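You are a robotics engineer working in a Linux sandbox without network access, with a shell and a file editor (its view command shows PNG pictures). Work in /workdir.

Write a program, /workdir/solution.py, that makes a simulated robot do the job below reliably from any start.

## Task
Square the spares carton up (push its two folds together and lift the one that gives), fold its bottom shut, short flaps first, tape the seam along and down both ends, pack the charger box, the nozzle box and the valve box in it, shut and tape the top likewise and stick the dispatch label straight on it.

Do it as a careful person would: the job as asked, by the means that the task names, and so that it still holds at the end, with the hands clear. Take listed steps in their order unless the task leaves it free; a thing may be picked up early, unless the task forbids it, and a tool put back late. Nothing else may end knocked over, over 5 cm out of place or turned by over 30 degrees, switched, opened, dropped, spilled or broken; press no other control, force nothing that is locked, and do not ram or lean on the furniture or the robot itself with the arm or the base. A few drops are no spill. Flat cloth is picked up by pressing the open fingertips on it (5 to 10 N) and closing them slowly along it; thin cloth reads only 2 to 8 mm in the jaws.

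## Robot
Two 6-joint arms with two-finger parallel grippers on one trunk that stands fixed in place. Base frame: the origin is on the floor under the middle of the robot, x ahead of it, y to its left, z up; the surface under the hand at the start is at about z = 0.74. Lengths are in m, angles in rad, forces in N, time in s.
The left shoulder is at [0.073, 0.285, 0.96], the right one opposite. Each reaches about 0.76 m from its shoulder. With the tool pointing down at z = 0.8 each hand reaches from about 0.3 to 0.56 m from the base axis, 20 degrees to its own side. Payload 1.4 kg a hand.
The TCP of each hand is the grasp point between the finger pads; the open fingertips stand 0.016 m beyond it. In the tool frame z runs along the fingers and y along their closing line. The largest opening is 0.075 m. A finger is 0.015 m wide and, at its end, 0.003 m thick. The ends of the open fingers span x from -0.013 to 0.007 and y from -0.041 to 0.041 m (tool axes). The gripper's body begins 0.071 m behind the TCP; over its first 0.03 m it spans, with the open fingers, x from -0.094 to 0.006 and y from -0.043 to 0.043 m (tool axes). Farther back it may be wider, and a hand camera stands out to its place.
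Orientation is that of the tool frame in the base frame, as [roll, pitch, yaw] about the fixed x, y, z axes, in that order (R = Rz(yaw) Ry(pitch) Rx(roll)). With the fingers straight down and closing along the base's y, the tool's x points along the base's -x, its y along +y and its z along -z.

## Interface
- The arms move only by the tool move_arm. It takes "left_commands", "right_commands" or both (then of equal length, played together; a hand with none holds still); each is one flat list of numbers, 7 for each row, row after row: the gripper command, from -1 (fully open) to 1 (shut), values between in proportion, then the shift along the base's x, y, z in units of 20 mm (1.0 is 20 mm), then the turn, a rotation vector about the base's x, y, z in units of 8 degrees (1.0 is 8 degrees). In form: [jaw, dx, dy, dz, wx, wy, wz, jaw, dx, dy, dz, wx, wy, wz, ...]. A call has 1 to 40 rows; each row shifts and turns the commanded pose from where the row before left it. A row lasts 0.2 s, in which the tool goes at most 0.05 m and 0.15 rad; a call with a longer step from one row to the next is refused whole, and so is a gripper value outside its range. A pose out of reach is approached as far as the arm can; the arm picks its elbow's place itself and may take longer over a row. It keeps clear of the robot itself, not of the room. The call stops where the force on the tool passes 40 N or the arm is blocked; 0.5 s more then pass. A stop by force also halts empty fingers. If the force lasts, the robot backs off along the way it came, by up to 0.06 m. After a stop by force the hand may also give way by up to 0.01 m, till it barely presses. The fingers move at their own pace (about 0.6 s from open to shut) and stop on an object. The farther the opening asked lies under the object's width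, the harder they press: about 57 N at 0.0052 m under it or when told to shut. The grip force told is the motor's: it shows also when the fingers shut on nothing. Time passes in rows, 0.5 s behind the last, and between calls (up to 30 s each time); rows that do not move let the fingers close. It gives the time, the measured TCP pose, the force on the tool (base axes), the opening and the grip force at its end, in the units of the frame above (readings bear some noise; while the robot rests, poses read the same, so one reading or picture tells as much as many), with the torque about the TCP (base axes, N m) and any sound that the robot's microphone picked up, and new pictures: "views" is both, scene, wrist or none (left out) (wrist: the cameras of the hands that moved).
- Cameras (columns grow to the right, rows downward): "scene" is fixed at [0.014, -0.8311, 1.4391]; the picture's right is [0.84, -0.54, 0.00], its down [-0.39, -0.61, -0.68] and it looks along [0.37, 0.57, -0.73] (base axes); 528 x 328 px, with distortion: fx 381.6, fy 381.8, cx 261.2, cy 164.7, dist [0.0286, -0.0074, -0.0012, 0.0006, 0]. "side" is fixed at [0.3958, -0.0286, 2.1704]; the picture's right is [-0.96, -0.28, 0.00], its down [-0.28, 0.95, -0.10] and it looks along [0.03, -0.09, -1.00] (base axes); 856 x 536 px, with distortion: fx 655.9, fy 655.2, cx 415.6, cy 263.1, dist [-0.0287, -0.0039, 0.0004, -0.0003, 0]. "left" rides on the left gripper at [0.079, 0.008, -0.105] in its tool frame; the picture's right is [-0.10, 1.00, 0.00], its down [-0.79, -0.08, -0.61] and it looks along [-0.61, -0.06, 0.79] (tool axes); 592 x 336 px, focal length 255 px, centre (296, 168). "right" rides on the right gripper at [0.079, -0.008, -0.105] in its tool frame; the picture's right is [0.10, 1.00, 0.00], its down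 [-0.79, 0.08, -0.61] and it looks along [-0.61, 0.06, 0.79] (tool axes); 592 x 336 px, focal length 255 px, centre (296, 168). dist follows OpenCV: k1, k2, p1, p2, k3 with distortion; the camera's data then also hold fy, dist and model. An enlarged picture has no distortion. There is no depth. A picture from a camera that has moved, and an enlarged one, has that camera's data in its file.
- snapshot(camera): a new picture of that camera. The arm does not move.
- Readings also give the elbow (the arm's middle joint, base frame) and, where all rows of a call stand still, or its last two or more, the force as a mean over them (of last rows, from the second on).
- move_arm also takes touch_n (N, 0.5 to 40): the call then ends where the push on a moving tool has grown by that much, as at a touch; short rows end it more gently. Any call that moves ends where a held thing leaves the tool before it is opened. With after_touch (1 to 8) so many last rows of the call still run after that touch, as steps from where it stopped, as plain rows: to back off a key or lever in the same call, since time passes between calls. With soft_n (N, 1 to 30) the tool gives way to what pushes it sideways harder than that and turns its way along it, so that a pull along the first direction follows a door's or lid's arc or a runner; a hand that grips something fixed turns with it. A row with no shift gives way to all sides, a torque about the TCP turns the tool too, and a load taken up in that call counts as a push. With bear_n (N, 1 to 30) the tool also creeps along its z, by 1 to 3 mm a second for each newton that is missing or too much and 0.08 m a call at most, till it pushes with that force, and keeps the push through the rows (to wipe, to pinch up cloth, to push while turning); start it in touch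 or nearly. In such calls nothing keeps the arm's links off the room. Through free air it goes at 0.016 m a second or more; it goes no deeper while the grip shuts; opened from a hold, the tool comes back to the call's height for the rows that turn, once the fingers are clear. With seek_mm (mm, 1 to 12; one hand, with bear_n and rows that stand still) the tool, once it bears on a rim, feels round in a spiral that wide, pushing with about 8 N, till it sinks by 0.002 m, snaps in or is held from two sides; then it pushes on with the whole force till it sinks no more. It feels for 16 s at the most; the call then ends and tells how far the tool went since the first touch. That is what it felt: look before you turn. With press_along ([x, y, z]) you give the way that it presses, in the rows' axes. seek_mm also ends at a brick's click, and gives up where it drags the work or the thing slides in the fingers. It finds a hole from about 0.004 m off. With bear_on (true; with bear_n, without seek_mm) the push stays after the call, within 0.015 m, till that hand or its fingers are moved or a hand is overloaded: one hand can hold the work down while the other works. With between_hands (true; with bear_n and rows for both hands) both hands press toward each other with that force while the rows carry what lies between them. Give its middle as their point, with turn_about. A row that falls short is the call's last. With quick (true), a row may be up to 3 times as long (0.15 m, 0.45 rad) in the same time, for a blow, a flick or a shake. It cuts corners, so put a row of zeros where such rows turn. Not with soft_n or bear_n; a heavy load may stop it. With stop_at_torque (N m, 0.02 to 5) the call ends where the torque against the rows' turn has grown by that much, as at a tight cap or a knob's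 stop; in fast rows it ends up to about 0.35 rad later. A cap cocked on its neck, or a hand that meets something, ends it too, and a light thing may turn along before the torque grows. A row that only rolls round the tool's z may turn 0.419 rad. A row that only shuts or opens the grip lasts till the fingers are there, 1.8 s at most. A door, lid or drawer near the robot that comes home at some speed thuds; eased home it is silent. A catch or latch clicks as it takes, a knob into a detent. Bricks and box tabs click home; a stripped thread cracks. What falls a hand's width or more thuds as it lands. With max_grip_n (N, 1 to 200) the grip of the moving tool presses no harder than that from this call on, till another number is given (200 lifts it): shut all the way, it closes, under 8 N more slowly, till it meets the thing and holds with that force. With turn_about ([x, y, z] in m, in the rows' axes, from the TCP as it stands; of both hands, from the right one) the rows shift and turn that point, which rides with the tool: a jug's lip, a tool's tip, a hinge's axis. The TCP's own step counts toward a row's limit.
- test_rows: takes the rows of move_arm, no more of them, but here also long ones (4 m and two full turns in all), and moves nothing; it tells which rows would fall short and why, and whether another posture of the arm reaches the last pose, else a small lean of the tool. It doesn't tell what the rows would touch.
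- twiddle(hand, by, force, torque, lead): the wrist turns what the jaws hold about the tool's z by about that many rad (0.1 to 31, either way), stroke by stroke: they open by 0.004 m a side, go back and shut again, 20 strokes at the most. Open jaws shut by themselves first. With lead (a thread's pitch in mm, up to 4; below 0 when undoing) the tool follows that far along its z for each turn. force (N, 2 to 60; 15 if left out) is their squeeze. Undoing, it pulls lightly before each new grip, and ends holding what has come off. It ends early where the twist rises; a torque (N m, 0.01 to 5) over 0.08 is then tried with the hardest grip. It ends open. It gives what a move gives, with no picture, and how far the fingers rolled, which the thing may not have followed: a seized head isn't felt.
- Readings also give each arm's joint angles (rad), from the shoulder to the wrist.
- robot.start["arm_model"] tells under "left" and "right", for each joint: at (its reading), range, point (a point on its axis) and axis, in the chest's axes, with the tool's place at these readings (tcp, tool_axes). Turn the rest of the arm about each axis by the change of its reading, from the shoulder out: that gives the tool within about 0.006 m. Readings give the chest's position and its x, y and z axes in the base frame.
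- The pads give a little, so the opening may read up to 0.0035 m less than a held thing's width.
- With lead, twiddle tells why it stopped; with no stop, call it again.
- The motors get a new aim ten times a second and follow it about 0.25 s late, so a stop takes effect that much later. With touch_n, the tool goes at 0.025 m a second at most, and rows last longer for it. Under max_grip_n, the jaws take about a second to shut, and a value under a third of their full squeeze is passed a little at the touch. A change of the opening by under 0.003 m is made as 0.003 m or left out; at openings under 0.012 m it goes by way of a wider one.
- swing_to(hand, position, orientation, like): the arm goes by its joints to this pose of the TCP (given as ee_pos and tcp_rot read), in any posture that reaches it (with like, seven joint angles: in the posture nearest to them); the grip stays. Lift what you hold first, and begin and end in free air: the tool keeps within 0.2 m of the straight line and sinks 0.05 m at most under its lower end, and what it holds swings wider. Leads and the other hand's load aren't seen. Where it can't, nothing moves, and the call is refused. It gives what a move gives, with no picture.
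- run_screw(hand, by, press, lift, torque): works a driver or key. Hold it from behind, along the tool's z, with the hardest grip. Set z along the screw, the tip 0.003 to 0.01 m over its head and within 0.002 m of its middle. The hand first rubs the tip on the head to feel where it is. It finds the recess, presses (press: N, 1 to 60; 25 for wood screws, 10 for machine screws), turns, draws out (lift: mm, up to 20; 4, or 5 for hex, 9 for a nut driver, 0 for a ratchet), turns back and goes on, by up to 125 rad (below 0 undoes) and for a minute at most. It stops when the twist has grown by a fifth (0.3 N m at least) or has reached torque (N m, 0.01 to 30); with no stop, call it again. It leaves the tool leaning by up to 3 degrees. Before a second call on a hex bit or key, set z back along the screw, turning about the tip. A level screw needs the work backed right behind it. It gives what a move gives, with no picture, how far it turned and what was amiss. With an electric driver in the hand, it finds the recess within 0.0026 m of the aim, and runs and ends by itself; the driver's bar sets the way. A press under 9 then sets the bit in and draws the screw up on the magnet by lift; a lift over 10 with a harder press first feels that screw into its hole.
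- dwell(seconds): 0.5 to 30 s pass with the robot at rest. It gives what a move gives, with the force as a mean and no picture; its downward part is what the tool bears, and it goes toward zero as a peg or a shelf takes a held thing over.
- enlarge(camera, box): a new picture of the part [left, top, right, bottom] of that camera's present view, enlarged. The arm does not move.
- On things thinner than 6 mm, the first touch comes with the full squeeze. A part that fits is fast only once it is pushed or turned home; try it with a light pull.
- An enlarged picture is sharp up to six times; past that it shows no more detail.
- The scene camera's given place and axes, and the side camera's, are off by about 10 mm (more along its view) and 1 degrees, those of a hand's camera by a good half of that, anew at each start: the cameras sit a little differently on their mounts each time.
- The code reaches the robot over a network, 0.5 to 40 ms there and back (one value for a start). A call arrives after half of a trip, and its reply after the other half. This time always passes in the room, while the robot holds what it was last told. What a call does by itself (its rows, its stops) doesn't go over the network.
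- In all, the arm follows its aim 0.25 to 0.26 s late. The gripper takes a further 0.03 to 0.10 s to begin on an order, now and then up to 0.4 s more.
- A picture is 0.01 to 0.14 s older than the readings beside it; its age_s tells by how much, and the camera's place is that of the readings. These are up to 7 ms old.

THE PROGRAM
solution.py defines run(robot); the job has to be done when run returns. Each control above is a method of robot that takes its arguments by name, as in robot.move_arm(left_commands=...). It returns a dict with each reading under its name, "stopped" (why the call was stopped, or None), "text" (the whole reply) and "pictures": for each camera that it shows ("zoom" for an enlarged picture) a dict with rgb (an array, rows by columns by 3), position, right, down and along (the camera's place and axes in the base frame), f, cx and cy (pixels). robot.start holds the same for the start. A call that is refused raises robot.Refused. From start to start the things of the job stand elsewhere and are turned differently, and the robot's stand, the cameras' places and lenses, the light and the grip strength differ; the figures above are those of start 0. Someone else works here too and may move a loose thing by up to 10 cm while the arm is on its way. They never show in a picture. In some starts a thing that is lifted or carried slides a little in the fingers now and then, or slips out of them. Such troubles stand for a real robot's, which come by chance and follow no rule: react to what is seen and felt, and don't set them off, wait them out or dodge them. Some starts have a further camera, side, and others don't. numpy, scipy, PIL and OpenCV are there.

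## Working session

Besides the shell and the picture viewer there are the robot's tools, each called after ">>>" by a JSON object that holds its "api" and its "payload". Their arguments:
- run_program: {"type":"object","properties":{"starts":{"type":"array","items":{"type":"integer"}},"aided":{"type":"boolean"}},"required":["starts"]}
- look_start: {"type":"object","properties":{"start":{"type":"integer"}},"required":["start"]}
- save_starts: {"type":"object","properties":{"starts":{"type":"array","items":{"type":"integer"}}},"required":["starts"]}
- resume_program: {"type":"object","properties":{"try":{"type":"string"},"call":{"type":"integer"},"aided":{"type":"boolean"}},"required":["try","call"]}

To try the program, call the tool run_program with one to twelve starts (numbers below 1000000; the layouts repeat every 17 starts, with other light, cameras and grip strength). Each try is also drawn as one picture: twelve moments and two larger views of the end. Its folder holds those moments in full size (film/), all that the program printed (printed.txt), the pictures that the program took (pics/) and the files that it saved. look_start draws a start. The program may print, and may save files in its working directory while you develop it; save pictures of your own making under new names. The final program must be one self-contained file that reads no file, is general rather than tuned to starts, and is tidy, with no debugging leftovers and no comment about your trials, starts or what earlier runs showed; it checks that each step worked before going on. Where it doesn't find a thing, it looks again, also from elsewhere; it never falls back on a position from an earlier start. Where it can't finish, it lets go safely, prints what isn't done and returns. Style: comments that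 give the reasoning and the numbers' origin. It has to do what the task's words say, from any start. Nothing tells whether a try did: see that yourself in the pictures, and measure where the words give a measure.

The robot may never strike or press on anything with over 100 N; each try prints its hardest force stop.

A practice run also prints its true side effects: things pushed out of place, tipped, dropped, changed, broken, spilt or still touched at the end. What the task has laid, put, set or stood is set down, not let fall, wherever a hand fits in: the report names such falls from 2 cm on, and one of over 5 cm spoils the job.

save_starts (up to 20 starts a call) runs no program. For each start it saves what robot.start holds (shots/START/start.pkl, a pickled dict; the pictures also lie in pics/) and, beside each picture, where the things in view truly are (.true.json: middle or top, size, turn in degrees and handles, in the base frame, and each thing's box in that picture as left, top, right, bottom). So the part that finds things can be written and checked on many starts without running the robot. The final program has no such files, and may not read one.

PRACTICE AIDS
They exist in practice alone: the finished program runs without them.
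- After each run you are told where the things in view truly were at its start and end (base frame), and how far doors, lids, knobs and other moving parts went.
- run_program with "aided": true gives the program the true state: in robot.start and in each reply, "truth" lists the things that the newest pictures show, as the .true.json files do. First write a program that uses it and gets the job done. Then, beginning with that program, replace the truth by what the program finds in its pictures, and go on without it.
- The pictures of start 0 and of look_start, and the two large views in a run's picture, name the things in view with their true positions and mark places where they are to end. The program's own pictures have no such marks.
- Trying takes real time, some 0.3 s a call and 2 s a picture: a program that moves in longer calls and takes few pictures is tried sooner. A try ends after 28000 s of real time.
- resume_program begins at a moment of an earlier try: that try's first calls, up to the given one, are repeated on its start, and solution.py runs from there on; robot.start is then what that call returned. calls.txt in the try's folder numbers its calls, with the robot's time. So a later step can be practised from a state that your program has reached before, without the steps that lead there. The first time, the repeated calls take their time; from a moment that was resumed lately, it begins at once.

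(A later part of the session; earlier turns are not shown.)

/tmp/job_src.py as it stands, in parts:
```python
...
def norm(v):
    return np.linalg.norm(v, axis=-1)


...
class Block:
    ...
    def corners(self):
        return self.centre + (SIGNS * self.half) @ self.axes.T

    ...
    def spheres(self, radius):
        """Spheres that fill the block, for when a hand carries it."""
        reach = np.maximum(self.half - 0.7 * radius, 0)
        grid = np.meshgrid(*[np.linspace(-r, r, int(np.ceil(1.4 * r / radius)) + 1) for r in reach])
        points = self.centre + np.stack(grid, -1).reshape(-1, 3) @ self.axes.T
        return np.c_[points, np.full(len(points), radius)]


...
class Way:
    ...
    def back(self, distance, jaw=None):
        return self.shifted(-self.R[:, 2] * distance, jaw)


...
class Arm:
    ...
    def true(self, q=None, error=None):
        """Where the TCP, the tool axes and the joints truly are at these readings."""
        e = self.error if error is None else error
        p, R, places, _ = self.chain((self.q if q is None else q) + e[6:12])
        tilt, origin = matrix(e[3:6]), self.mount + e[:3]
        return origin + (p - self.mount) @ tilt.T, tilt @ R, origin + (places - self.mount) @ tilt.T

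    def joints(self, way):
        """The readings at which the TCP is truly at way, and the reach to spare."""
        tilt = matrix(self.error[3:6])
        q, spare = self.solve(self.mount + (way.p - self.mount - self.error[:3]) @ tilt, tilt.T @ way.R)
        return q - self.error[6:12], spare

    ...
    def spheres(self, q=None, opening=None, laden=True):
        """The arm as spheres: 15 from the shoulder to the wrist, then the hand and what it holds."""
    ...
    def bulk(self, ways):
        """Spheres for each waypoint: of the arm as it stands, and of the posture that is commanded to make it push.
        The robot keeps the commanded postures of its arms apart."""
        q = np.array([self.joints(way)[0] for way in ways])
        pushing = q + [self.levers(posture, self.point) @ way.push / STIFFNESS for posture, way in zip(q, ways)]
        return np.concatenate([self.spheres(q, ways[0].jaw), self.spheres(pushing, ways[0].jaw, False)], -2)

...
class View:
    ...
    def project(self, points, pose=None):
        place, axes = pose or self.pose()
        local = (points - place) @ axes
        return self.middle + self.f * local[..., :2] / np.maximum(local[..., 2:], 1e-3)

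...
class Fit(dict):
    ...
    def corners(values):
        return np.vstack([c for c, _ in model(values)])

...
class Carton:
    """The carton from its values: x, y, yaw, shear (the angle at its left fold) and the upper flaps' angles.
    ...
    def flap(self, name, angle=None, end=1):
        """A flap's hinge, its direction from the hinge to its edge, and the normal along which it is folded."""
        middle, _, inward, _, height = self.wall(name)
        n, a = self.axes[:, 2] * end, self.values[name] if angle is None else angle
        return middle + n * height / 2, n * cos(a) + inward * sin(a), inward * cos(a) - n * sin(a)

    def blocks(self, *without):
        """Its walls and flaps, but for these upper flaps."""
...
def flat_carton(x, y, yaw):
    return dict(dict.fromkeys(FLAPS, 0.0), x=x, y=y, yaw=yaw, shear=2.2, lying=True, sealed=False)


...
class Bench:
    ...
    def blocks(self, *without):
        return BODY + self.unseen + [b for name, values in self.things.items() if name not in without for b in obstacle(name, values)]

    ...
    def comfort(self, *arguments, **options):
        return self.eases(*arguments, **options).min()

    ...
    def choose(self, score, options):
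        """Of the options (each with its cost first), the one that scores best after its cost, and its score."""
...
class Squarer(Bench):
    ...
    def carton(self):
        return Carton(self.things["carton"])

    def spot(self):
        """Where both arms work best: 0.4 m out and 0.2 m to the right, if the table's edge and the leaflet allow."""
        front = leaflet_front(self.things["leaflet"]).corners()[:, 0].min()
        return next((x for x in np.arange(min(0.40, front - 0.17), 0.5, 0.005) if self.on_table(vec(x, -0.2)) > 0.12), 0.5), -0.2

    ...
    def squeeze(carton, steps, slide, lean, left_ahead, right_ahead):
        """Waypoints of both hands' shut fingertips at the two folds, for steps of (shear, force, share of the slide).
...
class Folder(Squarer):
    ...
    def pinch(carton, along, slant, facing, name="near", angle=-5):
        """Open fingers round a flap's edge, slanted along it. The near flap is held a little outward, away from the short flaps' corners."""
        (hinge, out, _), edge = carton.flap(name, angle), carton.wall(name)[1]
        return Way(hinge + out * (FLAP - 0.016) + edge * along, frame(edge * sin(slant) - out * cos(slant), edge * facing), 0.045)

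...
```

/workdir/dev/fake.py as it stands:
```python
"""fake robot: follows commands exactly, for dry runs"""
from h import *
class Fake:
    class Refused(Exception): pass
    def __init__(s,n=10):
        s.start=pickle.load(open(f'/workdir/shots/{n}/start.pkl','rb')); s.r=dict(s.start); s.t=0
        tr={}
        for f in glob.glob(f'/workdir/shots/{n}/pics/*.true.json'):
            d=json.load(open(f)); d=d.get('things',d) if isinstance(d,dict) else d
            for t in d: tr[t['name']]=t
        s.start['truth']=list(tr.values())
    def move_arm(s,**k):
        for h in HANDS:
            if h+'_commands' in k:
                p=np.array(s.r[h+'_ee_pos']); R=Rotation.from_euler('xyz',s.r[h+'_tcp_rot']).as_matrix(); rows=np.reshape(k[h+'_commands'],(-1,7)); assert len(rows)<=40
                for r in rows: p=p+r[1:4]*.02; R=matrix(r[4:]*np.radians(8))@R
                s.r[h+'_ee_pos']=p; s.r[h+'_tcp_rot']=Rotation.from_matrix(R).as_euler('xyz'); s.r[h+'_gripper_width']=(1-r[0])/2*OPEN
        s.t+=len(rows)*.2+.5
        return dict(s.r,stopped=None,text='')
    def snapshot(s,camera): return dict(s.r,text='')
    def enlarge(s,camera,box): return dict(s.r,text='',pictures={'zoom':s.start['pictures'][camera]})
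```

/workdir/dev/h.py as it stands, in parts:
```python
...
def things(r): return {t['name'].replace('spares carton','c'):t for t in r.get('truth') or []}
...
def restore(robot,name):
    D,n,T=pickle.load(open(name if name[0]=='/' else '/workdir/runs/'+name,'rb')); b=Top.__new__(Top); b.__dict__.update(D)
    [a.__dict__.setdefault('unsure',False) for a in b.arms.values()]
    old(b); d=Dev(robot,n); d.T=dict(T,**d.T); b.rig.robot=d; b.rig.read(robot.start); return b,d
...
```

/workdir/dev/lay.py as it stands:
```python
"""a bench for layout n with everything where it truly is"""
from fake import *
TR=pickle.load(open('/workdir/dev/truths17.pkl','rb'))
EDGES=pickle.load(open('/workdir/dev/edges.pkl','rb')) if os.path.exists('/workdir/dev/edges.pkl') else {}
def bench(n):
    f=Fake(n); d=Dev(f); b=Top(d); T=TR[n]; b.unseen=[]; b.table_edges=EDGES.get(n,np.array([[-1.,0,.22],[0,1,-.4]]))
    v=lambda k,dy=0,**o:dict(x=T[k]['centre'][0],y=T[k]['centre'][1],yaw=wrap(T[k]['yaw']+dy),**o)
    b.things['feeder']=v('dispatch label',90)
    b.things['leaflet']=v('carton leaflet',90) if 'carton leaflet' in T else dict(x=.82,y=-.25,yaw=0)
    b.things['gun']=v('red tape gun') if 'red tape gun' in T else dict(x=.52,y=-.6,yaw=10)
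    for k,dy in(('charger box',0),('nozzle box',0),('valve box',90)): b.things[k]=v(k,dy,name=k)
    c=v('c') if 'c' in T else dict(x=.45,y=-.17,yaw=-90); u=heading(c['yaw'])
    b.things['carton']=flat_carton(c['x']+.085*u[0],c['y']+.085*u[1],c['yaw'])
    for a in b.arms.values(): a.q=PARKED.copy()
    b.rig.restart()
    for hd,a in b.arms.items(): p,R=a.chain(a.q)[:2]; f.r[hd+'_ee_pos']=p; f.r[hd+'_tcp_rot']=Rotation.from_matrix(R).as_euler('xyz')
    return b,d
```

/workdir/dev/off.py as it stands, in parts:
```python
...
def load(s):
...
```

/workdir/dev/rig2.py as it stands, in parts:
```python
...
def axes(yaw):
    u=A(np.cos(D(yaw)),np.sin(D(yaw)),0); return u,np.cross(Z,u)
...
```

```bash
cd /workdir/dev && cat > pr.py <<'E'
from lay import *
t=time.time()
for n in (0,3,6,7,8,12,16,5):
    b,d=bench(n); x,y=b.spot()
    for k in BOXES: b.things.pop(k)
    for sealed in (False,True):
      for yaw in (-62,-72):
        c=Carton(dict(flat_carton(x+.005,y-.03,yaw),shear=90,lying=False,sealed=sealed,**{'left end':90,'right end':90})); b.things['carton']=c.values; o=''
        for name in LONGS:
          for top in (70,80):
            def ways(along,slant,facing): return [b.pinch(c,along,slant,facing,name,a) for a in np.linspace(0,top,5)]
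            def sc(*g):
                W=ways(*g); W2=[Way(w.p,w.R,0) for w in W]
                return min(b.comfort('left',[W[0].back(.05),W[0]],'carton',touched=c.blocks(name)),b.comfort('left',W2,'carton',touched=c.blocks(name)))
            g,e=b.choose(sc,[(0,al,sl,f) for al in(-.06,-.09,-.104) for sl in range(20,101,10) for f in(1,-1)])
            o+=' | %s%d %.3f %d %d: %.2f'%(name[0],top,*g,e)
        print(n,int(sealed),yaw,o)
print(time.time()-t)
E
python pr.py
```

```text
0 0 -62  | n70 -0.090 80 -1: 1.00 | n80 -0.104 80 -1: 0.70 | f70 -0.090 80 -1: 1.00 | f80 -0.104 80 -1: 0.70
0 0 -72  | n70 -0.090 80 -1: 1.00 | n80 -0.104 80 -1: 0.70 | f70 -0.090 80 -1: 1.00 | f80 -0.104 80 -1: 0.70
0 1 -62  | n70 -0.090 80 -1: 0.36 | n80 -0.090 80 -1: 0.25 | f70 -0.060 80 -1: 0.19 | f80 -0.060 90 -1: 0.01
0 1 -72  | n70 -0.104 70 -1: 1.00 | n80 -0.104 70 -1: 0.55 | f70 -0.104 70 -1: 0.65 | f80 -0.090 70 -1: 0.16
3 0 -62  | n70 -0.090 80 -1: 1.00 | n80 -0.104 80 -1: 0.70 | f70 -0.090 80 -1: 1.00 | f80 -0.090 90 -1: 0.74
3 0 -72  | n70 -0.090 80 -1: 1.00 | n80 -0.090 90 -1: 0.70 | f70 -0.090 80 -1: 1.00 | f80 -0.104 90 -1: 0.78
3 1 -62  | n70 -0.104 70 -1: 1.00 | n80 -0.104 70 -1: 0.55 | f70 -0.104 70 -1: 0.99 | f80 -0.104 70 -1: 0.42
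3 1 -72  | n70 -0.090 80 -1: 1.00 | n80 -0.104 80 -1: 0.70 | f70 -0.104 70 -1: 0.94 | f80 -0.104 70 -1: 0.44
6 0 -62  | n70 -0.090 80 -1: 1.00 | n80 -0.104 80 -1: 0.70 | f70 -0.090 80 -1: 1.00 | f80 -0.104 80 -1: 0.70
6 0 -72  | n70 -0.090 80 -1: 1.00 | n80 -0.104 80 -1: 0.70 | f70 -0.090 80 -1: 1.00 | f80 -0.104 80 -1: 0.70
6 1 -62  | n70 -0.090 80 -1: 0.54 | n80 -0.090 80 -1: 0.25 | f70 -0.060 90 -1: 0.20 | f80 -0.060 90 -1: 0.03
6 1 -72  | n70 -0.104 70 -1: 1.00 | n80 -0.104 70 -1: 0.55 | f70 -0.104 70 -1: 0.74 | f80 -0.104 70 -1: 0.22
7 0 -62  | n70 -0.090 80 -1: 1.00 | n80 -0.104 80 -1: 0.70 | f70 -0.090 80 -1: 1.00 | f80 -0.104 80 -1: 0.70
7 0 -72  | n70 -0.090 80 -1: 1.00 | n80 -0.104 80 -1: 0.70 | f70 -0.090 80 -1: 1.00 | f80 -0.104 80 -1: 0.70
7 1 -62  | n70 -0.060 80 -1: 0.19 | n80 -0.104 60 -1: -0.20 | f70 -0.060 80 -1: 0.07 | f80 -0.060 80 -1: -0.38
7 1 -72  | n70 -0.104 70 -1: 1.00 | n80 -0.104 70 -1: 0.55 | f70 -0.090 80 -1: 0.39 | f80 -0.090 80 -1: 0.04
8 0 -62  | n70 -0.090 80 -1: 1.00 | n80 -0.104 80 -1: 0.70 | f70 -0.090 80 -1: 1.00 | f80 -0.104 80 -1: 0.70
8 0 -72  | n70 -0.090 80 -1: 1.00 | n80 -0.104 80 -1: 0.70 | f70 -0.090 80 -1: 1.00 | f80 -0.104 80 -1: 0.69
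8 1 -62  | n70 -0.104 50 -1: -0.65 | n80 -0.104 50 -1: -0.65 | f70 -0.060 90 -1: -0.45 | f80 -0.060 90 -1: -0.75
8 1 -72  | n70 -0.090 80 -1: 0.68 | n80 -0.090 80 -1: 0.25 | f70 -0.060 80 -1: 0.19 | f80 -0.060 100 1: -0.30
12 0 -62  | n70 -0.090 80 -1: 1.00 | n80 -0.104 80 -1: 0.70 | f70 -0.090 80 -1: 1.00 | f80 -0.104 80 -1: 0.70
12 0 -72  | n70 -0.090 80 -1: 1.00 | n80 -0.104 80 -1: 0.70 | f70 -0.090 80 -1: 1.00 | f80 -0.104 80 -1: 0.70
12 1 -62  | n70 -0.090 80 -1: 0.54 | n80 -0.090 80 -1: 0.25 | f70 -0.060 90 -1: 0.20 | f80 -0.060 90 -1: 0.03
12 1 -72  | n70 -0.104 70 -1: 1.00 | n80 -0.104 70 -1: 0.55 | f70 -0.104 70 -1: 0.74 | f80 -0.104 70 -1: 0.22
16 0 -62  | n70 -0.090 80 -1: 1.00 | n80 -0.104 80 -1: 0.70 | f70 -0.090 80 -1: 1.00 | f80 -0.104 80 -1: 0.70
16 0 -72  | n70 -0.090 80 -1: 1.00 | n80 -0.104 80 -1: 0.70 | f70 -0.090 80 -1: 1.00 | f80 -0.104 90 -1: 0.72
16 1 -62  | n70 -0.104 70 -1: 1.00 | n80 -0.104 70 -1: 0.55 | f70 -0.090 80 -1: 0.62 | f80 -0.090 80 -1: 0.25
16 1 -72  | n70 -0.090 80 -1: 1.00 | n80 -0.104 80 -1: 0.70 | f70 -0.104 70 -1: 0.88 | f80 -0.104 70 -1: 0.37
5 0 -62  | n70 -0.090 80 -1: 1.00 | n80 -0.104 80 -1: 0.70 | f70 -0.090 80 -1: 1.00 | f80 -0.104 80 -1: 0.70
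5 0 -72  | n70 -0.090 80 -1: 1.00 | n80 -0.104 80 -1: 0.70 | f70 -0.090 80 -1: 1.00 | f80 -0.104 80 -1: 0.70
5 1 -62  | n70 -0.090 80 -1: 0.54 | n80 -0.090 80 -1: 0.25 | f70 -0.060 90 -1: 0.20 | f80 -0.060 90 -1: 0.03
5 1 -72  | n70 -0.104 70 -1: 1.00 | n80 -0.104 70 -1: 0.55 | f70 -0.104 70 -1: 0.74 | f80 -0.104 70 -1: 0.22
22.700663805007935
```

```bash
cd /workdir/dev && cat > pr.py <<'E'
from lay import *
for n in (0,7,8):
    b,d=bench(n); x,y=b.spot(); print(n,x,y)
    for k in BOXES: b.things.pop(k)
    for dx,dy,yaw in ((0,0,-62),(0,-.06,-62),(0,-.03,-72)):
        c=Carton(dict(flat_carton(x+dx,y+dy,yaw),shear=90,lying=False,sealed=True,**{'left end':90,'right end':90})); b.things['carton']=c.values; o=''
        for name in LONGS:
          for top in (50,60,70):
            def ways(along,slant,facing): return [b.pinch(c,along,slant,facing,name,a) for a in np.linspace(0,top,4)]
            def sc(*g):
                W=ways(*g); W2=[Way(w.p,w.R,0) for w in W]
                return min(b.comfort('left',[W[0].back(.05),W[0]],'carton',touched=c.blocks(name)),b.comfort('left',W2,'carton',touched=c.blocks(name)))
            g,e=b.choose(sc,[(0,al,sl,f) for al in(0,-.03,-.06,-.09,-.104) for sl in range(0,91,10) for f in(1,-1)])
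            o+=' | %s%d %.2f %d %d: %.2f'%(name[0],top,*g,e)
        print(dy,yaw,o); W=ways(-.104,70,-1); print('   ',why(b,'left',[W[0].back(.05)]+W,'carton',touched=c.blocks(name)))
E
python pr.py
```

```text
0 0.39728071352970384 -0.2
0 -62  | n50 -0.06 80 -1: 0.92 | n60 -0.06 80 -1: 0.40 | n70 -0.06 80 -1: 0.19 | f50 -0.09 70 -1: 1.00 | f60 -0.09 70 -1: 0.88 | f70 -0.06 80 -1: 0.19
    J3 0.78 self 84 | J5 0.91 feede 69 | J4 0.80 touch 57 | J4 0.52 touch 22 | J4 0.16 body -20
-0.06 -62  | n50 -0.06 80 -1: 0.92 | n60 -0.06 80 -1: 0.40 | n70 -0.06 80 -1: 0.19 | f50 -0.09 70 -1: 1.00 | f60 -0.09 70 -1: 0.95 | f70 -0.06 90 -1: 0.43
    J3 0.94 self 85 | J5 1.01 touch 76 | J4 0.89 touch 57 | J4 0.65 touch 22 | J4 0.33 body -16
-0.03 -72  | n50 -0.09 70 -1: 1.00 | n60 -0.09 80 -1: 1.00 | n70 -0.10 70 -1: 1.00 | f50 -0.09 70 -1: 1.00 | f60 -0.10 70 -1: 1.00 | f70 -0.09 70 -1: 0.47
    J5 0.67 feede 63 | J5 0.73 feede 40 | J4 0.89 feede 45 | J4 0.58 touch 22 | J4 0.21 touch 0
7 0.38491019714122376 -0.2
0 -62  | n50 -0.03 80 -1: 0.61 | n60 -0.06 80 -1: 0.14 | n70 -0.06 80 -1: 0.14 | f50 -0.09 70 -1: 1.00 | f60 -0.10 60 -1: 0.65 | f70 -0.06 80 -1: -0.37
    J3 0.73 feede 44 | J3 0.90 feede 27 | J3 0.78 feede 25 | J4 0.51 feede 19 | J4 0.15 body -26
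-0.06 -62  | n50 -0.03 80 -1: 0.61 | n60 -0.06 80 -1: 0.14 | n70 -0.06 80 -1: 0.14 | f50 -0.09 70 -1: 1.00 | f60 -0.09 70 -1: 0.68 | f70 -0.06 90 -1: 0.36
    J3 0.90 feede 45 | J4 1.00 feede 37 | J4 0.87 feede 38 | J4 0.64 touch 22 | J4 0.32 body -23
-0.03 -72  | n50 -0.09 70 -1: 1.00 | n60 -0.09 80 -1: 1.00 | n70 -0.10 70 -1: 1.00 | f50 -0.09 70 -1: 1.00 | f60 -0.10 70 -1: 1.00 | f70 -0.09 80 -1: 0.36
    J5 0.69 feede 44 | J5 0.75 feede 28 | J4 0.87 feede 26 | J4 0.56 feede 20 | J4 0.19 body -4
8 0.36557457170160623 -0.2
0 -62  | n50 0.00 70 -1: 0.02 | n60 -0.03 80 -1: -0.21 | n70 -0.03 90 -1: -0.45 | f50 -0.09 70 -1: 1.00 | f60 -0.10 60 -1: 0.38 | f70 -0.03 90 -1: -0.68
    J3 0.67 feede 46 | J3 0.83 feede 27 | J3 0.73 feede 25 | J4 0.49 feede 21 | J4 0.13 body -27
-0.06 -62  | n50 0.00 70 -1: 0.02 | n60 -0.03 80 -1: -0.21 | n70 -0.03 90 -1: -0.45 | f50 -0.09 70 -1: 1.00 | f60 -0.10 60 -1: 0.38 | f70 -0.03 90 -1: -0.10
    J3 0.84 feede 47 | J4 0.97 feede 39 | J4 0.85 feede 44 | J4 0.62 touch 22 | J4 0.30 body -26
-0.03 -72  | n50 -0.06 80 -1: 0.92 | n60 -0.10 60 -1: 0.51 | n70 -0.09 80 -1: 0.35 | f50 -0.09 70 -1: 1.00 | f60 -0.09 70 -1: 0.91 | f70 -0.06 80 -1: 0.19
    J5 0.72 feede 44 | J5 0.78 feede 28 | J4 0.84 feede 26 | J4 0.54 feede 20 | J4 0.16 body -18
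```

```bash
cd /workdir/dev && cat showfit.py | head -30; cat > t1.py <<'E'
from lay import *
name,old,f,views,T=pickle.load(open('/workdir/runs/084_start0/fit_582c.pkl','rb'))
b,d=restore(Fake(0),'084_start0/state_575.pkl'); c=Carton(f)
L={(r[0],r[1]):r for r in pickle.load(open('/workdir/runs/084_start0/joints.pkl','rb'))}
a=b.arms['left']
for n in (577,583,584,585,586,587,589,591,592,593,595,597):
    r=L.get((n,'left')); p,R,_=a.true(r[3]); t=p+R[:,2]*TIP; t2=a.tip(r[4]); loc=lambda t:(t-c.centre-Z*LONG_WALL/2)@c.axes*1e3
    print(n,np.round(loc(t)),np.round(loc(t2)),np.round(R[:,2]@c.axes,2),np.round(R[:,0]@c.axes,2))
for ang in (24,28): h,o,nn=c.flap('far',ang); print(np.round(loc(h+o*FLAP)))
v=views[0]; im=v.rgb.copy()
for bl in c.blocks():
    P=bl.corners(); ok=(P-v.place)@v.axes[:,2]>.01
    if ok.all(): cv2.polylines(im,[cv2.convexHull(np.int32(v.project(P)))],True,(0,255,0))
p,R,_=a.true(L[(577,'left')][3]); cv2.circle(im,tuple(np.int32(v.project(p+R[:,2]*TIP))),3,(255,0,0),-1)
cv2.imwrite('/workdir/pics/a.png',cv2.resize(im[...,::-1],None,fx=1.6,fy=1.6))
E
python t1.py
```

```text
import sys; sys.path.insert(0,'/workdir/dev')
from off import *
name,old,f,views,T=pickle.load(open('/workdir/runs/'+sys.argv[1]+'.pkl','rb'))
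print(vstr(old)); print(vstr(f))
if name=='carton':
    g=fit(views,carton_model,old,NEAR_SPREAD); print('plain',vstr(g),g.seen)
    b=Bench.read_flaps(None,views,g); print('flaps',vstr(b))
sheet([draw(v,MODELS[name](f)) for v in views],2,560)
577 [-26.  85.  77.] [-27.  86.  85.] [ 0.83  0.08 -0.56] [-0.55 -0.06 -0.83]
583 [-15.  88.  75.] [-11.  88.  74.] [ 0.83  0.09 -0.55] [-0.55 -0.06 -0.84]
584 [-10.  86.  77.] [-11.  88.  74.] [ 0.84  0.07 -0.54] [-0.54 -0.05 -0.84]
585 [-8. 60. 64.] [-11.  65.  71.] [ 0.83  0.06 -0.55] [-0.55 -0.05 -0.83]
586 [-9. 62. 62.] [-13.  64.  74.] [ 0.83  0.07 -0.55] [-0.55 -0.06 -0.83]
587 [-11.  62.  61.] [-14.  63.  77.] [ 0.82  0.07 -0.56] [-0.56 -0.06 -0.83]
589 [-11.  57.  66.] [-15.  54.  78.] [ 0.83  0.09 -0.55] [-0.55 -0.06 -0.83]
591 [-10.  41.  80.] [-17.  46.  75.] [ 0.78  0.07 -0.62] [-0.62 -0.06 -0.79]
592 [-20.  40.  57.] [-19.  51.  68.] [ 0.75  0.04 -0.66] [-0.66 -0.06 -0.75]
593 [-15.  44.  68.] [-16.  51.  68.] [ 0.76  0.04 -0.64] [-0.64 -0.06 -0.77]
595 [-14.  40.  57.] [-17.  44.  59.] [ 0.76  0.06 -0.65] [-0.64 -0.06 -0.76]
597 [-16.  33.  40.] [-19.  37.  50.] [ 0.75  0.06 -0.65] [-0.65 -0.06 -0.76]
[ 4. 52. 79.]
[ 4. 46. 76.]
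```

View /workdir/pics/a.png

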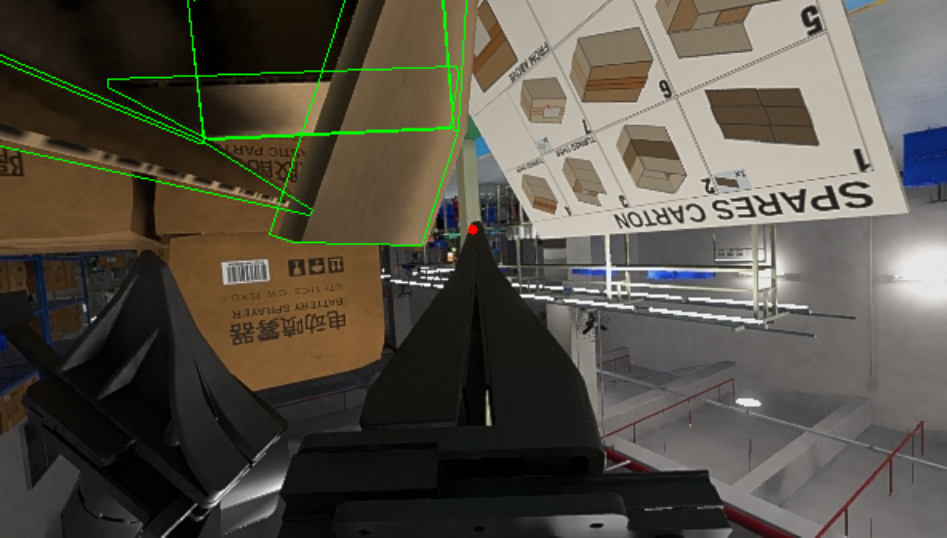

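```bash
cd /workdir/dev && ./G 084_start8 95 175 170 | head -34; cat > t1.py <<'E'
from lay import *
b,d=restore(Fake(8),'084_start8/state_69.pkl'); a=b.arms['left']
for r in pickle.load(open('/workdir/runs/084_start8/joints.pkl','rb')):
    if r[1]=='left' and norm(r[7])>11 and r[0]<135:
        o=''
        for q in (r[3],r[2]):
            S=a.spheres(q-a.error[6:12],0); g=[k.gap(S[3:]) for k in BODY]; o+=' | '+' '.join('%d:%d'%(x.argmin()+3,x.min()*1e3) for x in g)
        print(r[0],np.round(r[7]),np.round(r[2],2),o)
for f in (15,26,32):
    c=b.carton.but(x=.424,y=-.26,yaw=-69)
    for lean,ahead in ((25,40),(35,10),(35,25),(25,25),(25,10)):
        w=b.squeeze(c,[(15,f,0)],0,lean,ahead,10)[0]; S=a.bulk(w)[0]; n=len(S)//2; print(f,lean,ahead,[('%d:%d'%(k.gap(S[n+3:]).argmin()+3,k.gap(S[n+3:]).min()*1e3)) for k in BODY],end=';')
    print()
E
python t1.py
```

```text
95 see_carton carton x 0.382 y -0.304 yaw -67 shear 2 lying 1 (0.98 393) | sh 2.0 b 0,-0,0,0 t 0,-,0,0 0.347,-0.227,0.742 yaw -67 tilt 0
104 see_carton carton x 0.424 y -0.260 yaw -69 shear 2 lying 1 (0.99 436) | sh 2.0 b 0,-0,0,0 t 0,-,0,0 0.393,-0.182,0.742 yaw -70 tilt 0
105 plan [0.06 25 40 10 ] 0.758 | sh 2.0 b 0,-0,0,0 t 0,-,0,0 0.393,-0.182,0.742 yaw -70 tilt 0 
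112 glance carton x 0.424 y -0.260 yaw -69 shear 2 lying 1 (0.83 291) | sh 2.0 b 0,-0,0,0 t 0,-,-,0 0.393,-0.182,0.742 yaw -70 tilt 0
116 (0, 5) 0.417 | sh 2.0 b 0,-0,0,0 t 0,-,-,0 0.393,-0.181,0.742 yaw -70 tilt 0 | l [-4 -5 -1] [2 -4 -4] r [-3 0 -4] [-2 5 1]
118 (15, 12) 0.408 | sh 2.0 b 0,-0,0,0 t 0,-,0,0 0.391,-0.177,0.749 yaw -70 tilt 4 | l [-4 -7 0] [5 -10 -8] r [-5 4 -10] [-4 11 3]
119  ["left (row 3: the arm would meet the robot's body; short by 0.029 m and 0.105 rad)"]
119 trouble: a move was stopped: stopped in row 4 (right hand): the arm was blocked; the commanded pose is now the measured one ['square:1565', 'go:1540', 'move:452', 'play:4
123  ["left (row 2: the arm would meet the robot's body; short by 0.01 m and 0.0 rad)"]
123 trouble: an arm fell short ['get_clear:2577', 'move:452', 'play:409', 'fell_short:420']
133 see_carton carton x 0.422 y -0.255 yaw -69 shear 2 lying 1 (0.92 565) | sh 2.0 b 0,-0,-0,0 t 0,-,0,- 0.392,-0.177,0.742 yaw -70 tilt 0
139 refresh charger box x 0.522 y 0.244 yaw -161 (0.50 137) | cha -2,2,0(0.50 137)
139 refresh nozzle box x 0.241 y 0.152 yaw -111 (0.67 140) | noz -7,2,1(0.67 140)
139 refresh valve box x 0.344 y 0.231 yaw -180 (0.65 112) | val -2,1,-0(0.65 112)
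144 refresh gun x 0.375 y -0.651 yaw 28 (0.52 113) | gun 9,3,5(0.52 113)
144 RECOVERED
145 plan [0.08 25 40 10 ] 0.76 | sh 2.0 b -,-0,-,0 0.392,-0.177,0.742 yaw -70 tilt 0 
153 glance carton x 0.422 y -0.255 yaw -69 shear 2 lying 1 (0.82 283) | sh 2.0 b 0,-0,-0,0 t 0,-,-,0 0.392,-0.177,0.742 yaw -70 tilt 0
157 (0, 5) 0.42 | sh 2.0 b 0,-0,0,0 t 0,-,-,0 0.390,-0.174,0.742 yaw -70 tilt 0 | l [-1 1 0] [2 -5 -5] r [-2 3 -4] [-2 4 1]
159 (15, 12) 0.408 | sh 2.0 b 0,-0,0,0 t 0,-,-,0 0.387,-0.168,0.748 yaw -70 tilt 3 | l [-1 -1 0] [5 -11 -10] r [-6 8 -13] [-4 10 4]
160  ["left (row 2: the arm would meet the robot's body; short by 0.014 m and 0.052 rad)"]
160 trouble: an arm fell short ['go:1540', 'move:452', 'play:409', 'fell_short:420']
164  ["left (row 3: the arm would meet the robot's body; short by 0.009 m and 0.0 rad)"]
164 trouble: an arm fell short ['get_clear:2577', 'move:452', 'play:409', 'fell_short:420']
175 see_carton carton x 0.417 y -0.246 yaw -69 shear 2 lying 1 (0.93 557) | sh 2.0 b 0,0,0,0 t 0,-,0,- 0.387,-0.169,0.742 yaw -70 tilt 0
117 [  4. -11.  -9.] [ 1.07  0.71  2.04 -0.32  2.02  1.41]  | 4:76 57:32 | 4:74 57:17
119 [  4. -11.  -9.] [ 1.07  0.71  2.04 -0.32  2.02  1.41]  | 4:76 57:33 | 4:74 57:17
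15 25 40 ['4:72', '57:17'];15 35 10 ['3:116', '57:35'];15 35 25 ['3:98', '57:15'];15 25 25 ['3:95', '57:19'];15 25 10 ['3:112', '57:46'];
26 25 40 ['4:69', '57:-8'];26 35 10 ['3:114', '57:42'];26 35 25 ['3:95', '57:7'];26 25 25 ['3:92', '57:20'];26 25 10 ['3:109', '57:55'];
32 25 40 ['4:67', '57:-13'];32 35 10 ['3:112', '57:45'];32 35 25 ['3:93', '57:6'];32 25 25 ['4:90', '57:20'];32 25 10 ['3:108', '57:59'];
```

```bash
cd /workdir/dev && ./G 084_start7 457 520 170 | head -14; ./J 084_start7 right 456 480 | cut -c1-130; sed -n '457,468p' ../runs/084_start7/calls.txt | tr '\n' ' '; ./G 084_start7 140 201 150 | grep -v "^[0-9]* (" | head -20
```

```text
457 trouble: the left arm cannot reach [0.38 -0.12 1.09] ['hold_shut:1872', 'press:1680', 'move:445', 'posture:278']
466 trouble: the right hand did not arrive ['see_carton:1386', 'look:1148', 'travel:1037', 'travel:564']
466 plan left 8/50 0.777 
466 plan right 95/58 95/50 95/42 95/34 110/25 -1.258 
466 trouble: the right hand has no room at the carton ['attempt:2625', 'shut:1848', 'fold_longs:1816', 'come_to:1728']
468 bent right 3 J4 ['attempt', 'get_clear']
476 trouble: the right hand did not arrive ['see_carton:1386', 'look:1148', 'travel:1037', 'travel:564']
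476 plan left 8/50 0.777 
476 plan right 95/58 95/50 95/42 95/34 110/25 -1.258 
476 trouble: the right hand has no room at the carton ['attempt:2625', 'shut:1848', 'fold_longs:1816', 'come_to:1728']
478 bent right 3 J4 ['attempt', 'get_clear']
486 trouble: the right hand did not arrive ['see_carton:1386', 'look:1148', 'travel:1037', 'travel:564']
486 plan left 8/50 0.777 
486 plan right 95/58 95/50 95/42 95/34 110/25 -1.258 
459 move q  -24   62  173   85  266 -180 |c-q    6  -11  -31   13   26   31 |a-q    2   13   -4   16  -78   -8 | ooo+o+ b    0    
460 move q  -18   57  160  110  267 -167 |c-q   10  -20  -20   28    4   16 |a-q    4   20   10   20  -83  -23 | +--+-+ b    0    
466 trave q   58  -52  174  133  212 -161 |c-q    5    9   10    9  -15   12 |a-q   -1   35   18   46  -78   19 | +-++-+ b    0   
468 move q   57  -55  173  128  219 -163 |c-q    9    2  -21  -17   26  -17 |a-q    3   27   13   58  -70   26 | +---+- b    0    
469 move q   70  -51  153  144  229 -156 |c-q   14    3  -18   24   36   26 |a-q    8   26   13   59  -66   39 | +--o++ b    0    
476 trave q   58  -49  174  133  212 -161 |c-q  -14    1   10  -18  -20  -19 |a-q   -8    1   19   53  -84   20 | -++--- b    0   
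478 move q   58  -49  172  127  219 -164 |c-q    4    4  -13  -19   25  -15 |a-q   -2    5   21   54  -73   27 | ++--+- b    0    
479 move q   70  -46  152  145  229 -155 |c-q    7   -8  -12   17   29   12 |a-q    1   15   19   50  -74   23 | +--o++ b    0    
457 680.2 s move_arm 458 682.2 s dwell 459 683.1 s move_arm 460 684.6 s move_arm 461 686.1 s move_arm 462 692.1 s move_arm 463 694.1 s dwell 464 698.8 s move_arm 465 698.8 s snapshot 466 703.4 s move_arm 467 707.0 s dwell 468 707.9 s move_arm 147 see_carton carton x 0.417 y -0.341 yaw -87 shear 87 lying 1 (0.85 309) | sh 86 b 0,-0,1.0,0 t 0,-0,-,0 0.405,-0.339,0.742 yaw -87 tilt 0
147 DONE square 0 
148 plan [-0.04 70 38 ] 1.0 [0.4 -0.2 0.877] | sh 86 b 0,-0,1.0,0 t 0,-0,-,0 0.405,-0.339,0.742 yaw -87 tilt 0 
153 glance carton x 0.416 y -0.341 yaw -86 shear 87 lying 1 (0.72 204) | sh 86 b 0,-0,1.0,0 t 0,-0,-,0 0.405,-0.339,0.742 yaw -87 tilt 0
154  ['left (row 1: the arm would meet the other arm; short by 0.008 m and 0.035 rad)']
154 trouble: an arm fell short ['stand_up:1634', 'move:452', 'play:409', 'fell_short:420']
169 see_carton carton x 0.418 y -0.341 yaw -87 shear 87 lying 1 (0.76 322) | sh 86 b 0,-0,1.0,1.1 t 0,-0,-,0 0.405,-0.339,0.742 yaw -87 tilt 0
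175 refresh charger box x 0.212 y 0.174 yaw -96 (0.54 73) | cha 7,3,1(0.54 73)
175 refresh nozzle box x 0.424 y 0.230 yaw -19 (0.57 96) | noz 0,3,-0(0.57 96)
175 refresh valve box x 0.572 y 0.159 yaw -15 (0.61 100) | val 7,3,1(0.61 100)
181 refresh gun x 0.342 y -0.641 yaw 27 (0.41 100) | gun 18,7,1(0.41 100)
181 RECOVERED
182 plan [-0.07 70 38 ] 1.0 [0.4 -0.23 0.877] | sh 86 b -,-0,1.0,1.1 t -,-0,-,0 0.405,-0.339,0.742 yaw -87 tilt 0 
188 glance carton x 0.416 y -0.342 yaw -86 shear 87 lying 1 (0.70 204) | sh 86 b 0,-0,1.0,1.1 t 0,-,0,0 0.405,-0.339,0.742 yaw -87 tilt 0
192 up 0.003 | sh 85 b 0,-0,1,-15 t 0,-,1.3,0 0.269,-0.275,0.879 yaw -62 tilt 79 
201 see_carton carton -1 2 near -1 far -7 x 0.380 y -0.228 yaw -64 shear 79 (0.56 236) | sh 80 b -1.4,-0,1,-8.3 t 0,-,1,1.3 0.285,-0.256,0.876 yaw -64
201 DONE stand_up 0 
201 start [-0.03, 20, -1] -0.086 
```

```bash
cd /workdir && cat src/h_tape.py
```

```text
# ---------------------------------------------------------------------------------------------
# Taping
# ---------------------------------------------------------------------------------------------

GUN_MIDDLE, GUN_WEIGHT = vec(0.015, 0, 0), 5.4
# For taping the gun is held near its middle, with the camera toward the nose; only so can the wrist take it over both ends.
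TAPING = new_grasp(vec(-0.049, 0.0175, 0.002), np.eye(3))
# For sliding it over the table, the hand is the other way round, and may lean to reach farther.
SHIFTING = [(abs(aside) / 30 + abs(slant - 25) / 60 - 4 * (along + 0.08), new_grasp(vec(along, 0.0175, 0.002), turn(X, aside) @ frame(vec(sin(slant), 0, cos(slant)), -X)))
            for along in (-0.08, -0.11, -0.135) for slant in (15, 25, 35) for aside in (0, -10, -20)]
# The roller's way from the right end over the top to the left end. Each station gives its middle's place (to the left of the
# top's middle, and above it), the gun's lean (0: nose down, 90: nose back along the seam), and the push (to the left, down).
# Tape sticks where the roller presses with 3 N. At 35 degrees back from a face, the blade cuts it.
END = LENGTH / 2 + BOARD + ROLLER_RADIUS
BEFORE = (-END - 0.03, -0.05, -12, 0, 0)
UP_THE_END = [(-END, -0.05, -12, 1, 0), (-END, -0.05, -12, 6.5, 0), (-END, -0.03, -9, 6.5, 0), (-END, -0.018, -5, 6, 0), (-END, -0.009, -2, 6, 0),
              (-END, -0.009, -2, 0.5, 0), (-END, 0.02, 2, 0, 0), (-0.114, 0.02, 5, 0, 0), (-0.114, 0.012, 5, 0, 1),
              *[(s, 0.012, 8, 0, 7.5) for s in (-0.114, -0.09, -0.06, -0.03)]]
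DOWN_THE_END = [*[(s, 0.012, lean, 0, 7.5) for s, lean in ((-0.01, 18), (0.01, 28), (0.03, 38), (0.05, 47), (0.07, 55), (0.09, 62), (0.104, 66), (0.114, 68))],
                (0.114, 0.012, 68, 0, 0.5), (END + 0.006, 0.016, 70, 0, 0), (END + 0.006, -0.008, 70, 0, 0), (END, -0.008, 70, -1, 0), (END, -0.008, 70, -6.5, 0),
                (END, -0.03, 67, -6.5, 0), (END, -0.057, 64, -6.5, 0)]
CUTTING = [(END, -0.057, lean, -4, 0) for lean in (55, 47, 41, 35)]


def apart(first, last):
    return vec(last["x"] - first["x"], last["y"] - first["y"], wrap(last["yaw"] - first["yaw"]))


def moved(values, by):
    return dict(x=values["x"] + by[0], y=values["y"] + by[1], yaw=values["yaw"] + by[2])


class Taper(Folder):
    """Works the tape gun with the right hand."""

    def carry_gun(self, grasp):
        arm, (origin, axes) = self.arms["right"], held(grasp)
        self.grasp = grasp
        arm.cargo = np.c_[origin + GUN_SPHERES[:, :3] @ axes.T, GUN_SPHERES[:, 3]]
        arm.weight, arm.weight_at, arm.point = GUN_WEIGHT, origin + axes @ GUN_MIDDLE, origin + axes @ ROLLER

    def station(self, along, height, lean, ahead, down):
        carton = self.carton
        axes = turn(carton.w, -lean) @ np.column_stack([-Z, -carton.u, carton.w])
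        return holding(self.grasp, carton.top - carton.u * along + Z * height - axes @ ROLLER, axes, 0, -carton.u * ahead - Z * down)

    def gun_ease(self, grasp, values):
        way = holding(grasp, *lying_gun(values), 0.06)
        return self.comfort("right", [way.back(0.07), way], "gun")

    def keep_home(self):
        """The gun belongs where it lay before the robot touched it; if someone else has moved it since, that place moves along."""
        now = self.things["gun"]
        self.gun_home, self.gun_left = moved(self.gun_home or now, apart(self.gun_left or now, now)), now

    def grip_gun(self, grasp):
        def way(distance):
            return holding(grasp, *lying_gun(self.things["gun"]), 0.06).back(distance)

        self.travel("right", way(0.07))
        self.glance("gun", "right")
        self.keep_home()
        self.gun_left = None
        self.rig.move(speed=0.06, right=way(0.03))
        self.rig.trim("right")
        self.rig.move(speed=0.05, right=way(0))
        if not 0.017 < self.rig.grip("right", 0) < 0.027:
            raise Trouble("the gun's handle was missed")

    def leave_gun(self, values):
        arm = self.arms["right"]
        arm.let_go()
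        self.things["gun"], self.taken = values, None
        self.rig.move(right=arm.here())
        self.rig.grip("right", 0.06)
        self.rig.move(right=arm.here().back(0.07))
        self.refresh("gun")
        self.keep_home()

    def shift_gun(self, goal):
        """Slide the gun over the table to another place."""
        (grasp,), ease = self.choose(lambda grasp: min(self.gun_ease(grasp, values) for values in (self.things["gun"], goal)), SHIFTING)
        self.note("shifting", grasp["at"][0], grasp["tool"][:, 2], ease, truth=False)
        self.grip_gun(grasp)
        first = self.things["gun"]
        self.rig.move(speed=0.06, swivel=20, right=[holding(grasp, *lying_gun(moved(first, share * apart(first, goal)))) for share in (0.33, 0.67, 1)])
        self.leave_gun(goal)

    def gun_place(self, sideways):
        """The nearest place, by one of these steps to the left, from which the gun can be taken for taping; and how well."""
        def score(goal):
            sweep = [b.corners() for f in (0.5, 1) for b in obstacle("gun", moved(first, f * apart(first, goal)))]
            return min(self.gun_ease(TAPING, goal), self.room(np.vstack(sweep), "gun") / 0.03, (self.on_table(vec(goal["x"], goal["y"])) - 0.1) / 0.05)

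        first = self.things["gun"]
        (goal,), ease = self.choose(score, [(2 * np.hypot(dx, dy) + abs(twist) / 150, moved(first, (dx, dy, twist)))
                                            for dx in (0, -0.04, -0.08, -0.12) for dy in sideways for twist in range(-20, 61, 10)])
        self.note("shift gun", np.array([goal[k] - first[k] for k in NEAR_SPREAD]), ease, truth=False)
        return goal

    def clear_gun(self):
        """The gun goes to 0.66 m on the right: clear of the flat carton and a hand, and still well on the table."""
        step = -0.66 - self.things["gun"]["y"]
        if step < -0.03:
            self.shift_gun(self.gun_place([step]))
        return step < -0.03

    def ready_gun(self):
        """Where the wrist cannot roll or reach as far as the taping grip needs, the gun is first shifted on the table."""
        self.park("left")
        self.refresh("gun")
        if self.gun_ease(TAPING, self.things["gun"]) < 0.3:
            self.shift_gun(self.gun_place((-0.04, 0, 0.04)))

    def tidy_gun(self):
        """Slide the gun back to where it belongs."""
        self.refresh("gun")
        self.keep_home()
        off = apart(self.things["gun"], self.gun_home)
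        self.gun_tidy = norm(off[:2]) < 0.02 and abs(off[2]) < 10
        if not self.gun_tidy:
            self.shift_gun(self.gun_home)

    def take_gun(self):
        self.grip_gun(TAPING)
        self.taken = "gun", "right", self.things.pop("gun"), None
        self.carry_gun(TAPING)
        self.rig.move(speed=0.06, right=self.arms["right"].here().shifted(Z * 0.07))

    def see_gun(self):
        self.carry_gun(self.see_held("right", self.grasp, gun_parts))

    def return_gun(self):
        origin, axes = lying_gun(self.taken[2])
        self.travel("right", holding(self.grasp, origin + Z * 0.07, axes))
        self.see_gun()
        self.rig.move(speed=0.06, right=holding(self.grasp, origin + Z * 0.012, axes))
        self.rig.trim("right")
        self.rig.move(speed=0.03, right=holding(self.grasp, origin - Z * 0.003, axes))
        self.leave_gun(self.taken[2])

    def roll(self, stations):
        """Take the roller through stations, while the left hand bears down on the carton and takes half of the sideways push.
        Where the roller presses, it shows how far the face lies from where it was thought; the later stations allow for that.
        Friction and the tape's pull hold the roller back, so its aim is moved on by as much as it stays behind."""
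        (left, right), lead = self.arms.values(), np.zeros(3)
        for station in stations:
            way = self.station(*station)
            free = np.array([d for d, force in zip((self.carton.u, Z), station[3:]) if not force])
            lead = lead @ free.T @ free
            for _ in range(4):
                self.rig.move(speed=0.04, swivel=20, right=Way(way.p + self.felt_off + lead, way.R, 0, right.bearable(way.push)),
                              left=left.here(push=left.bearable(vec(*-way.push[:2] / 2, -10))))
                miss = right.miss() + lead
                face = unit(way.push) * (miss @ unit(way.push)) if norm(way.push) > 5 else np.zeros(3)
                self.felt_off = np.clip(self.felt_off + face, -0.015, 0.015)
                if max(norm(free @ miss), norm(face)) < 0.004:
                    break
                lead = np.clip(lead - 0.7 * miss @ free.T @ free, -0.025, 0.025)
            self.note(" .", np.array(station), *[np.round(vec(-self.carton.u @ m, self.carton.w @ m, m[2]) * 1e3) for m in (miss, self.felt_off)], _, truth=False)
            if norm(miss) > 0.025 or norm(left.miss()) > 0.03 or not right.holds():
                raise Trouble("the roller is off its way")

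    def feel_top(self):
        """The height of the top for the laden hand, by a touch with the roller beside the seam."""
        right, way = self.arms["right"], self.station(-0.095, 0.012, 0, 0, 0).shifted(-0.06 * self.carton.w)
        self.travel("right", way.shifted(Z * 0.04))
        self.see_gun()
        way = self.station(-0.095, 0.012, 0, 0, 0).shifted(-0.06 * self.carton.w)
        self.rig.move(speed=0.05, right=[way, Way(way.p, way.R, 0, -5 * Z)], wait=0.2)
        self.felt_off = Z * np.clip(right.miss()[2], -0.015, 0.015)
        self.note("top", self.felt_off, truth=False)
        self.rig.move(right=[way, way.shifted(Z * 0.04)])

    def anchor(self, ways):
        """The left hand's shut fingertips on the far flap, out of the way of the gun as the right hand takes these waypoints."""
        carton = self.carton

        def way(along, R):
            return tip_at(carton.top + carton.u * along + carton.w * 0.062 + Z * 0.004, R, 0, -7 * Z)

        options = [(cost + abs(along + 0.05), along, R) for cost, R in hand_options(carton.yaw - 38, 55, -30, (10, 8, 15)) for along in (-0.07, -0.04)]
        best, ease = self.choose(lambda *o: self.comfort("left", [way(*o)] * len(ways), "carton", touched=carton.blocks(), beside=ways), options)
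        self.note("anchor", best[0], wrap(bearing(best[1][:, 2]) - carton.yaw), ease, truth=False)
        return way(*best)

    def tape(self):
        """Tape the seam in one stroke: up the right end, along the top and down the left end."""
        left, right = self.arms.values()
        self.ready_gun()
        self.carry_gun(TAPING)      # for planning only
        self.hold_shut(self.station(*UP_THE_END[-1]))
        right.let_go()
        self.take_gun()
        self.feel_top()
        self.travel("right", self.station(*BEFORE))
        self.see_gun()
        self.rig.move(right=self.station(*BEFORE))
        self.rig.trim("right")
        self.roll(UP_THE_END)
        self.note("up")
        anchor = self.anchor([self.station(*s) for s in DOWN_THE_END + CUTTING])
        self.rig.move(left=[left.here(), left.here().shifted(Z * 0.03), anchor.shifted(Z * 0.03), anchor.shifted(0), anchor])
        self.note("anchored")
        self.felt_off *= Z
        self.roll(DOWN_THE_END)
        self.rig.heard = ""
        for station in CUTTING:
            if "snap" not in self.rig.heard:
                self.roll([station])
        self.rig.move(speed=0.06, right=[right.here(), right.here().shifted(-0.025 * self.carton.u)])
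        self.rig.move(left=[left.here(), left.here().shifted(Z * 0.05)])
        self.note("taped")
        self.park("left")
        self.return_gun()

    def tape_seen(self, views):
        """How much redder than the card beside it the seam looks at best: at points along the top, and down each end.
        It is NaN where no view shows it."""
        carton = self.carton
        spots = [(carton.top + carton.u * s, Z) for s in np.arange(-0.11, 0.111, 0.01)] \
            + [(carton.top + side * carton.u * (LENGTH / 2 + BOARD) - Z * depth, side * carton.u) for side in (-1, 1) for depth in (0.015, 0.025, 0.035)]
        points, normals = map(np.array, zip(*spots))
        best = np.full(len(points), np.nan)
        for view in views:
            view.screens = self.blocks("carton")
            redness = cv2.GaussianBlur(np.log((view.rgb[..., 0] + 10.0) / (view.rgb[..., 2] + 10.0)), (0, 0), 1)
            for side in (-1, 1):
                pairs = points[:, None] + vec(0.008, 0.05)[:, None] * side * carton.w
                seen = view.sees(pairs).all(1) & ((unit(view.pose()[0] - points) * normals).sum(1) > 0.25)
                best = np.fmax(best, np.where(seen, sample(redness, view.project(pairs)) @ vec(1, -1), np.nan))
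        return best

    def is_taped(self):
        """Whether the long flaps are down, and tape shows all along the seam and 35 mm down both ends."""
        views = []
        for count in (1, 3):
            for hand, arm in self.arms.items():
                outward = self.carton.u * arm.side
                views += self.zooms(self.carton.centre, 0.25) + self.look(hand, self.carton.centre + outward * 0.1, 0.3, count, (25, 40, 55), outward)
            self.refit("carton", views)
            redder = self.tape_seen(views)
            self.note("tape", " ".join("%.0f" % (10 * v) for v in redder), truth=False)
            if (redder > 0.18).all():       # tape gives 0.3 to 0.7, bare card under 0.1
                break
        return not (redder <= 0.18).any() and min(self.carton.values[name] for name in LONGS) > 80

    def seal(self):
        """Tape the seam; if that leaves a gap, the next strip will go over this one."""
        self.tape()
        if not self.is_taped():
            raise Trouble("the tape has gaps")
        self.taped += 1
```

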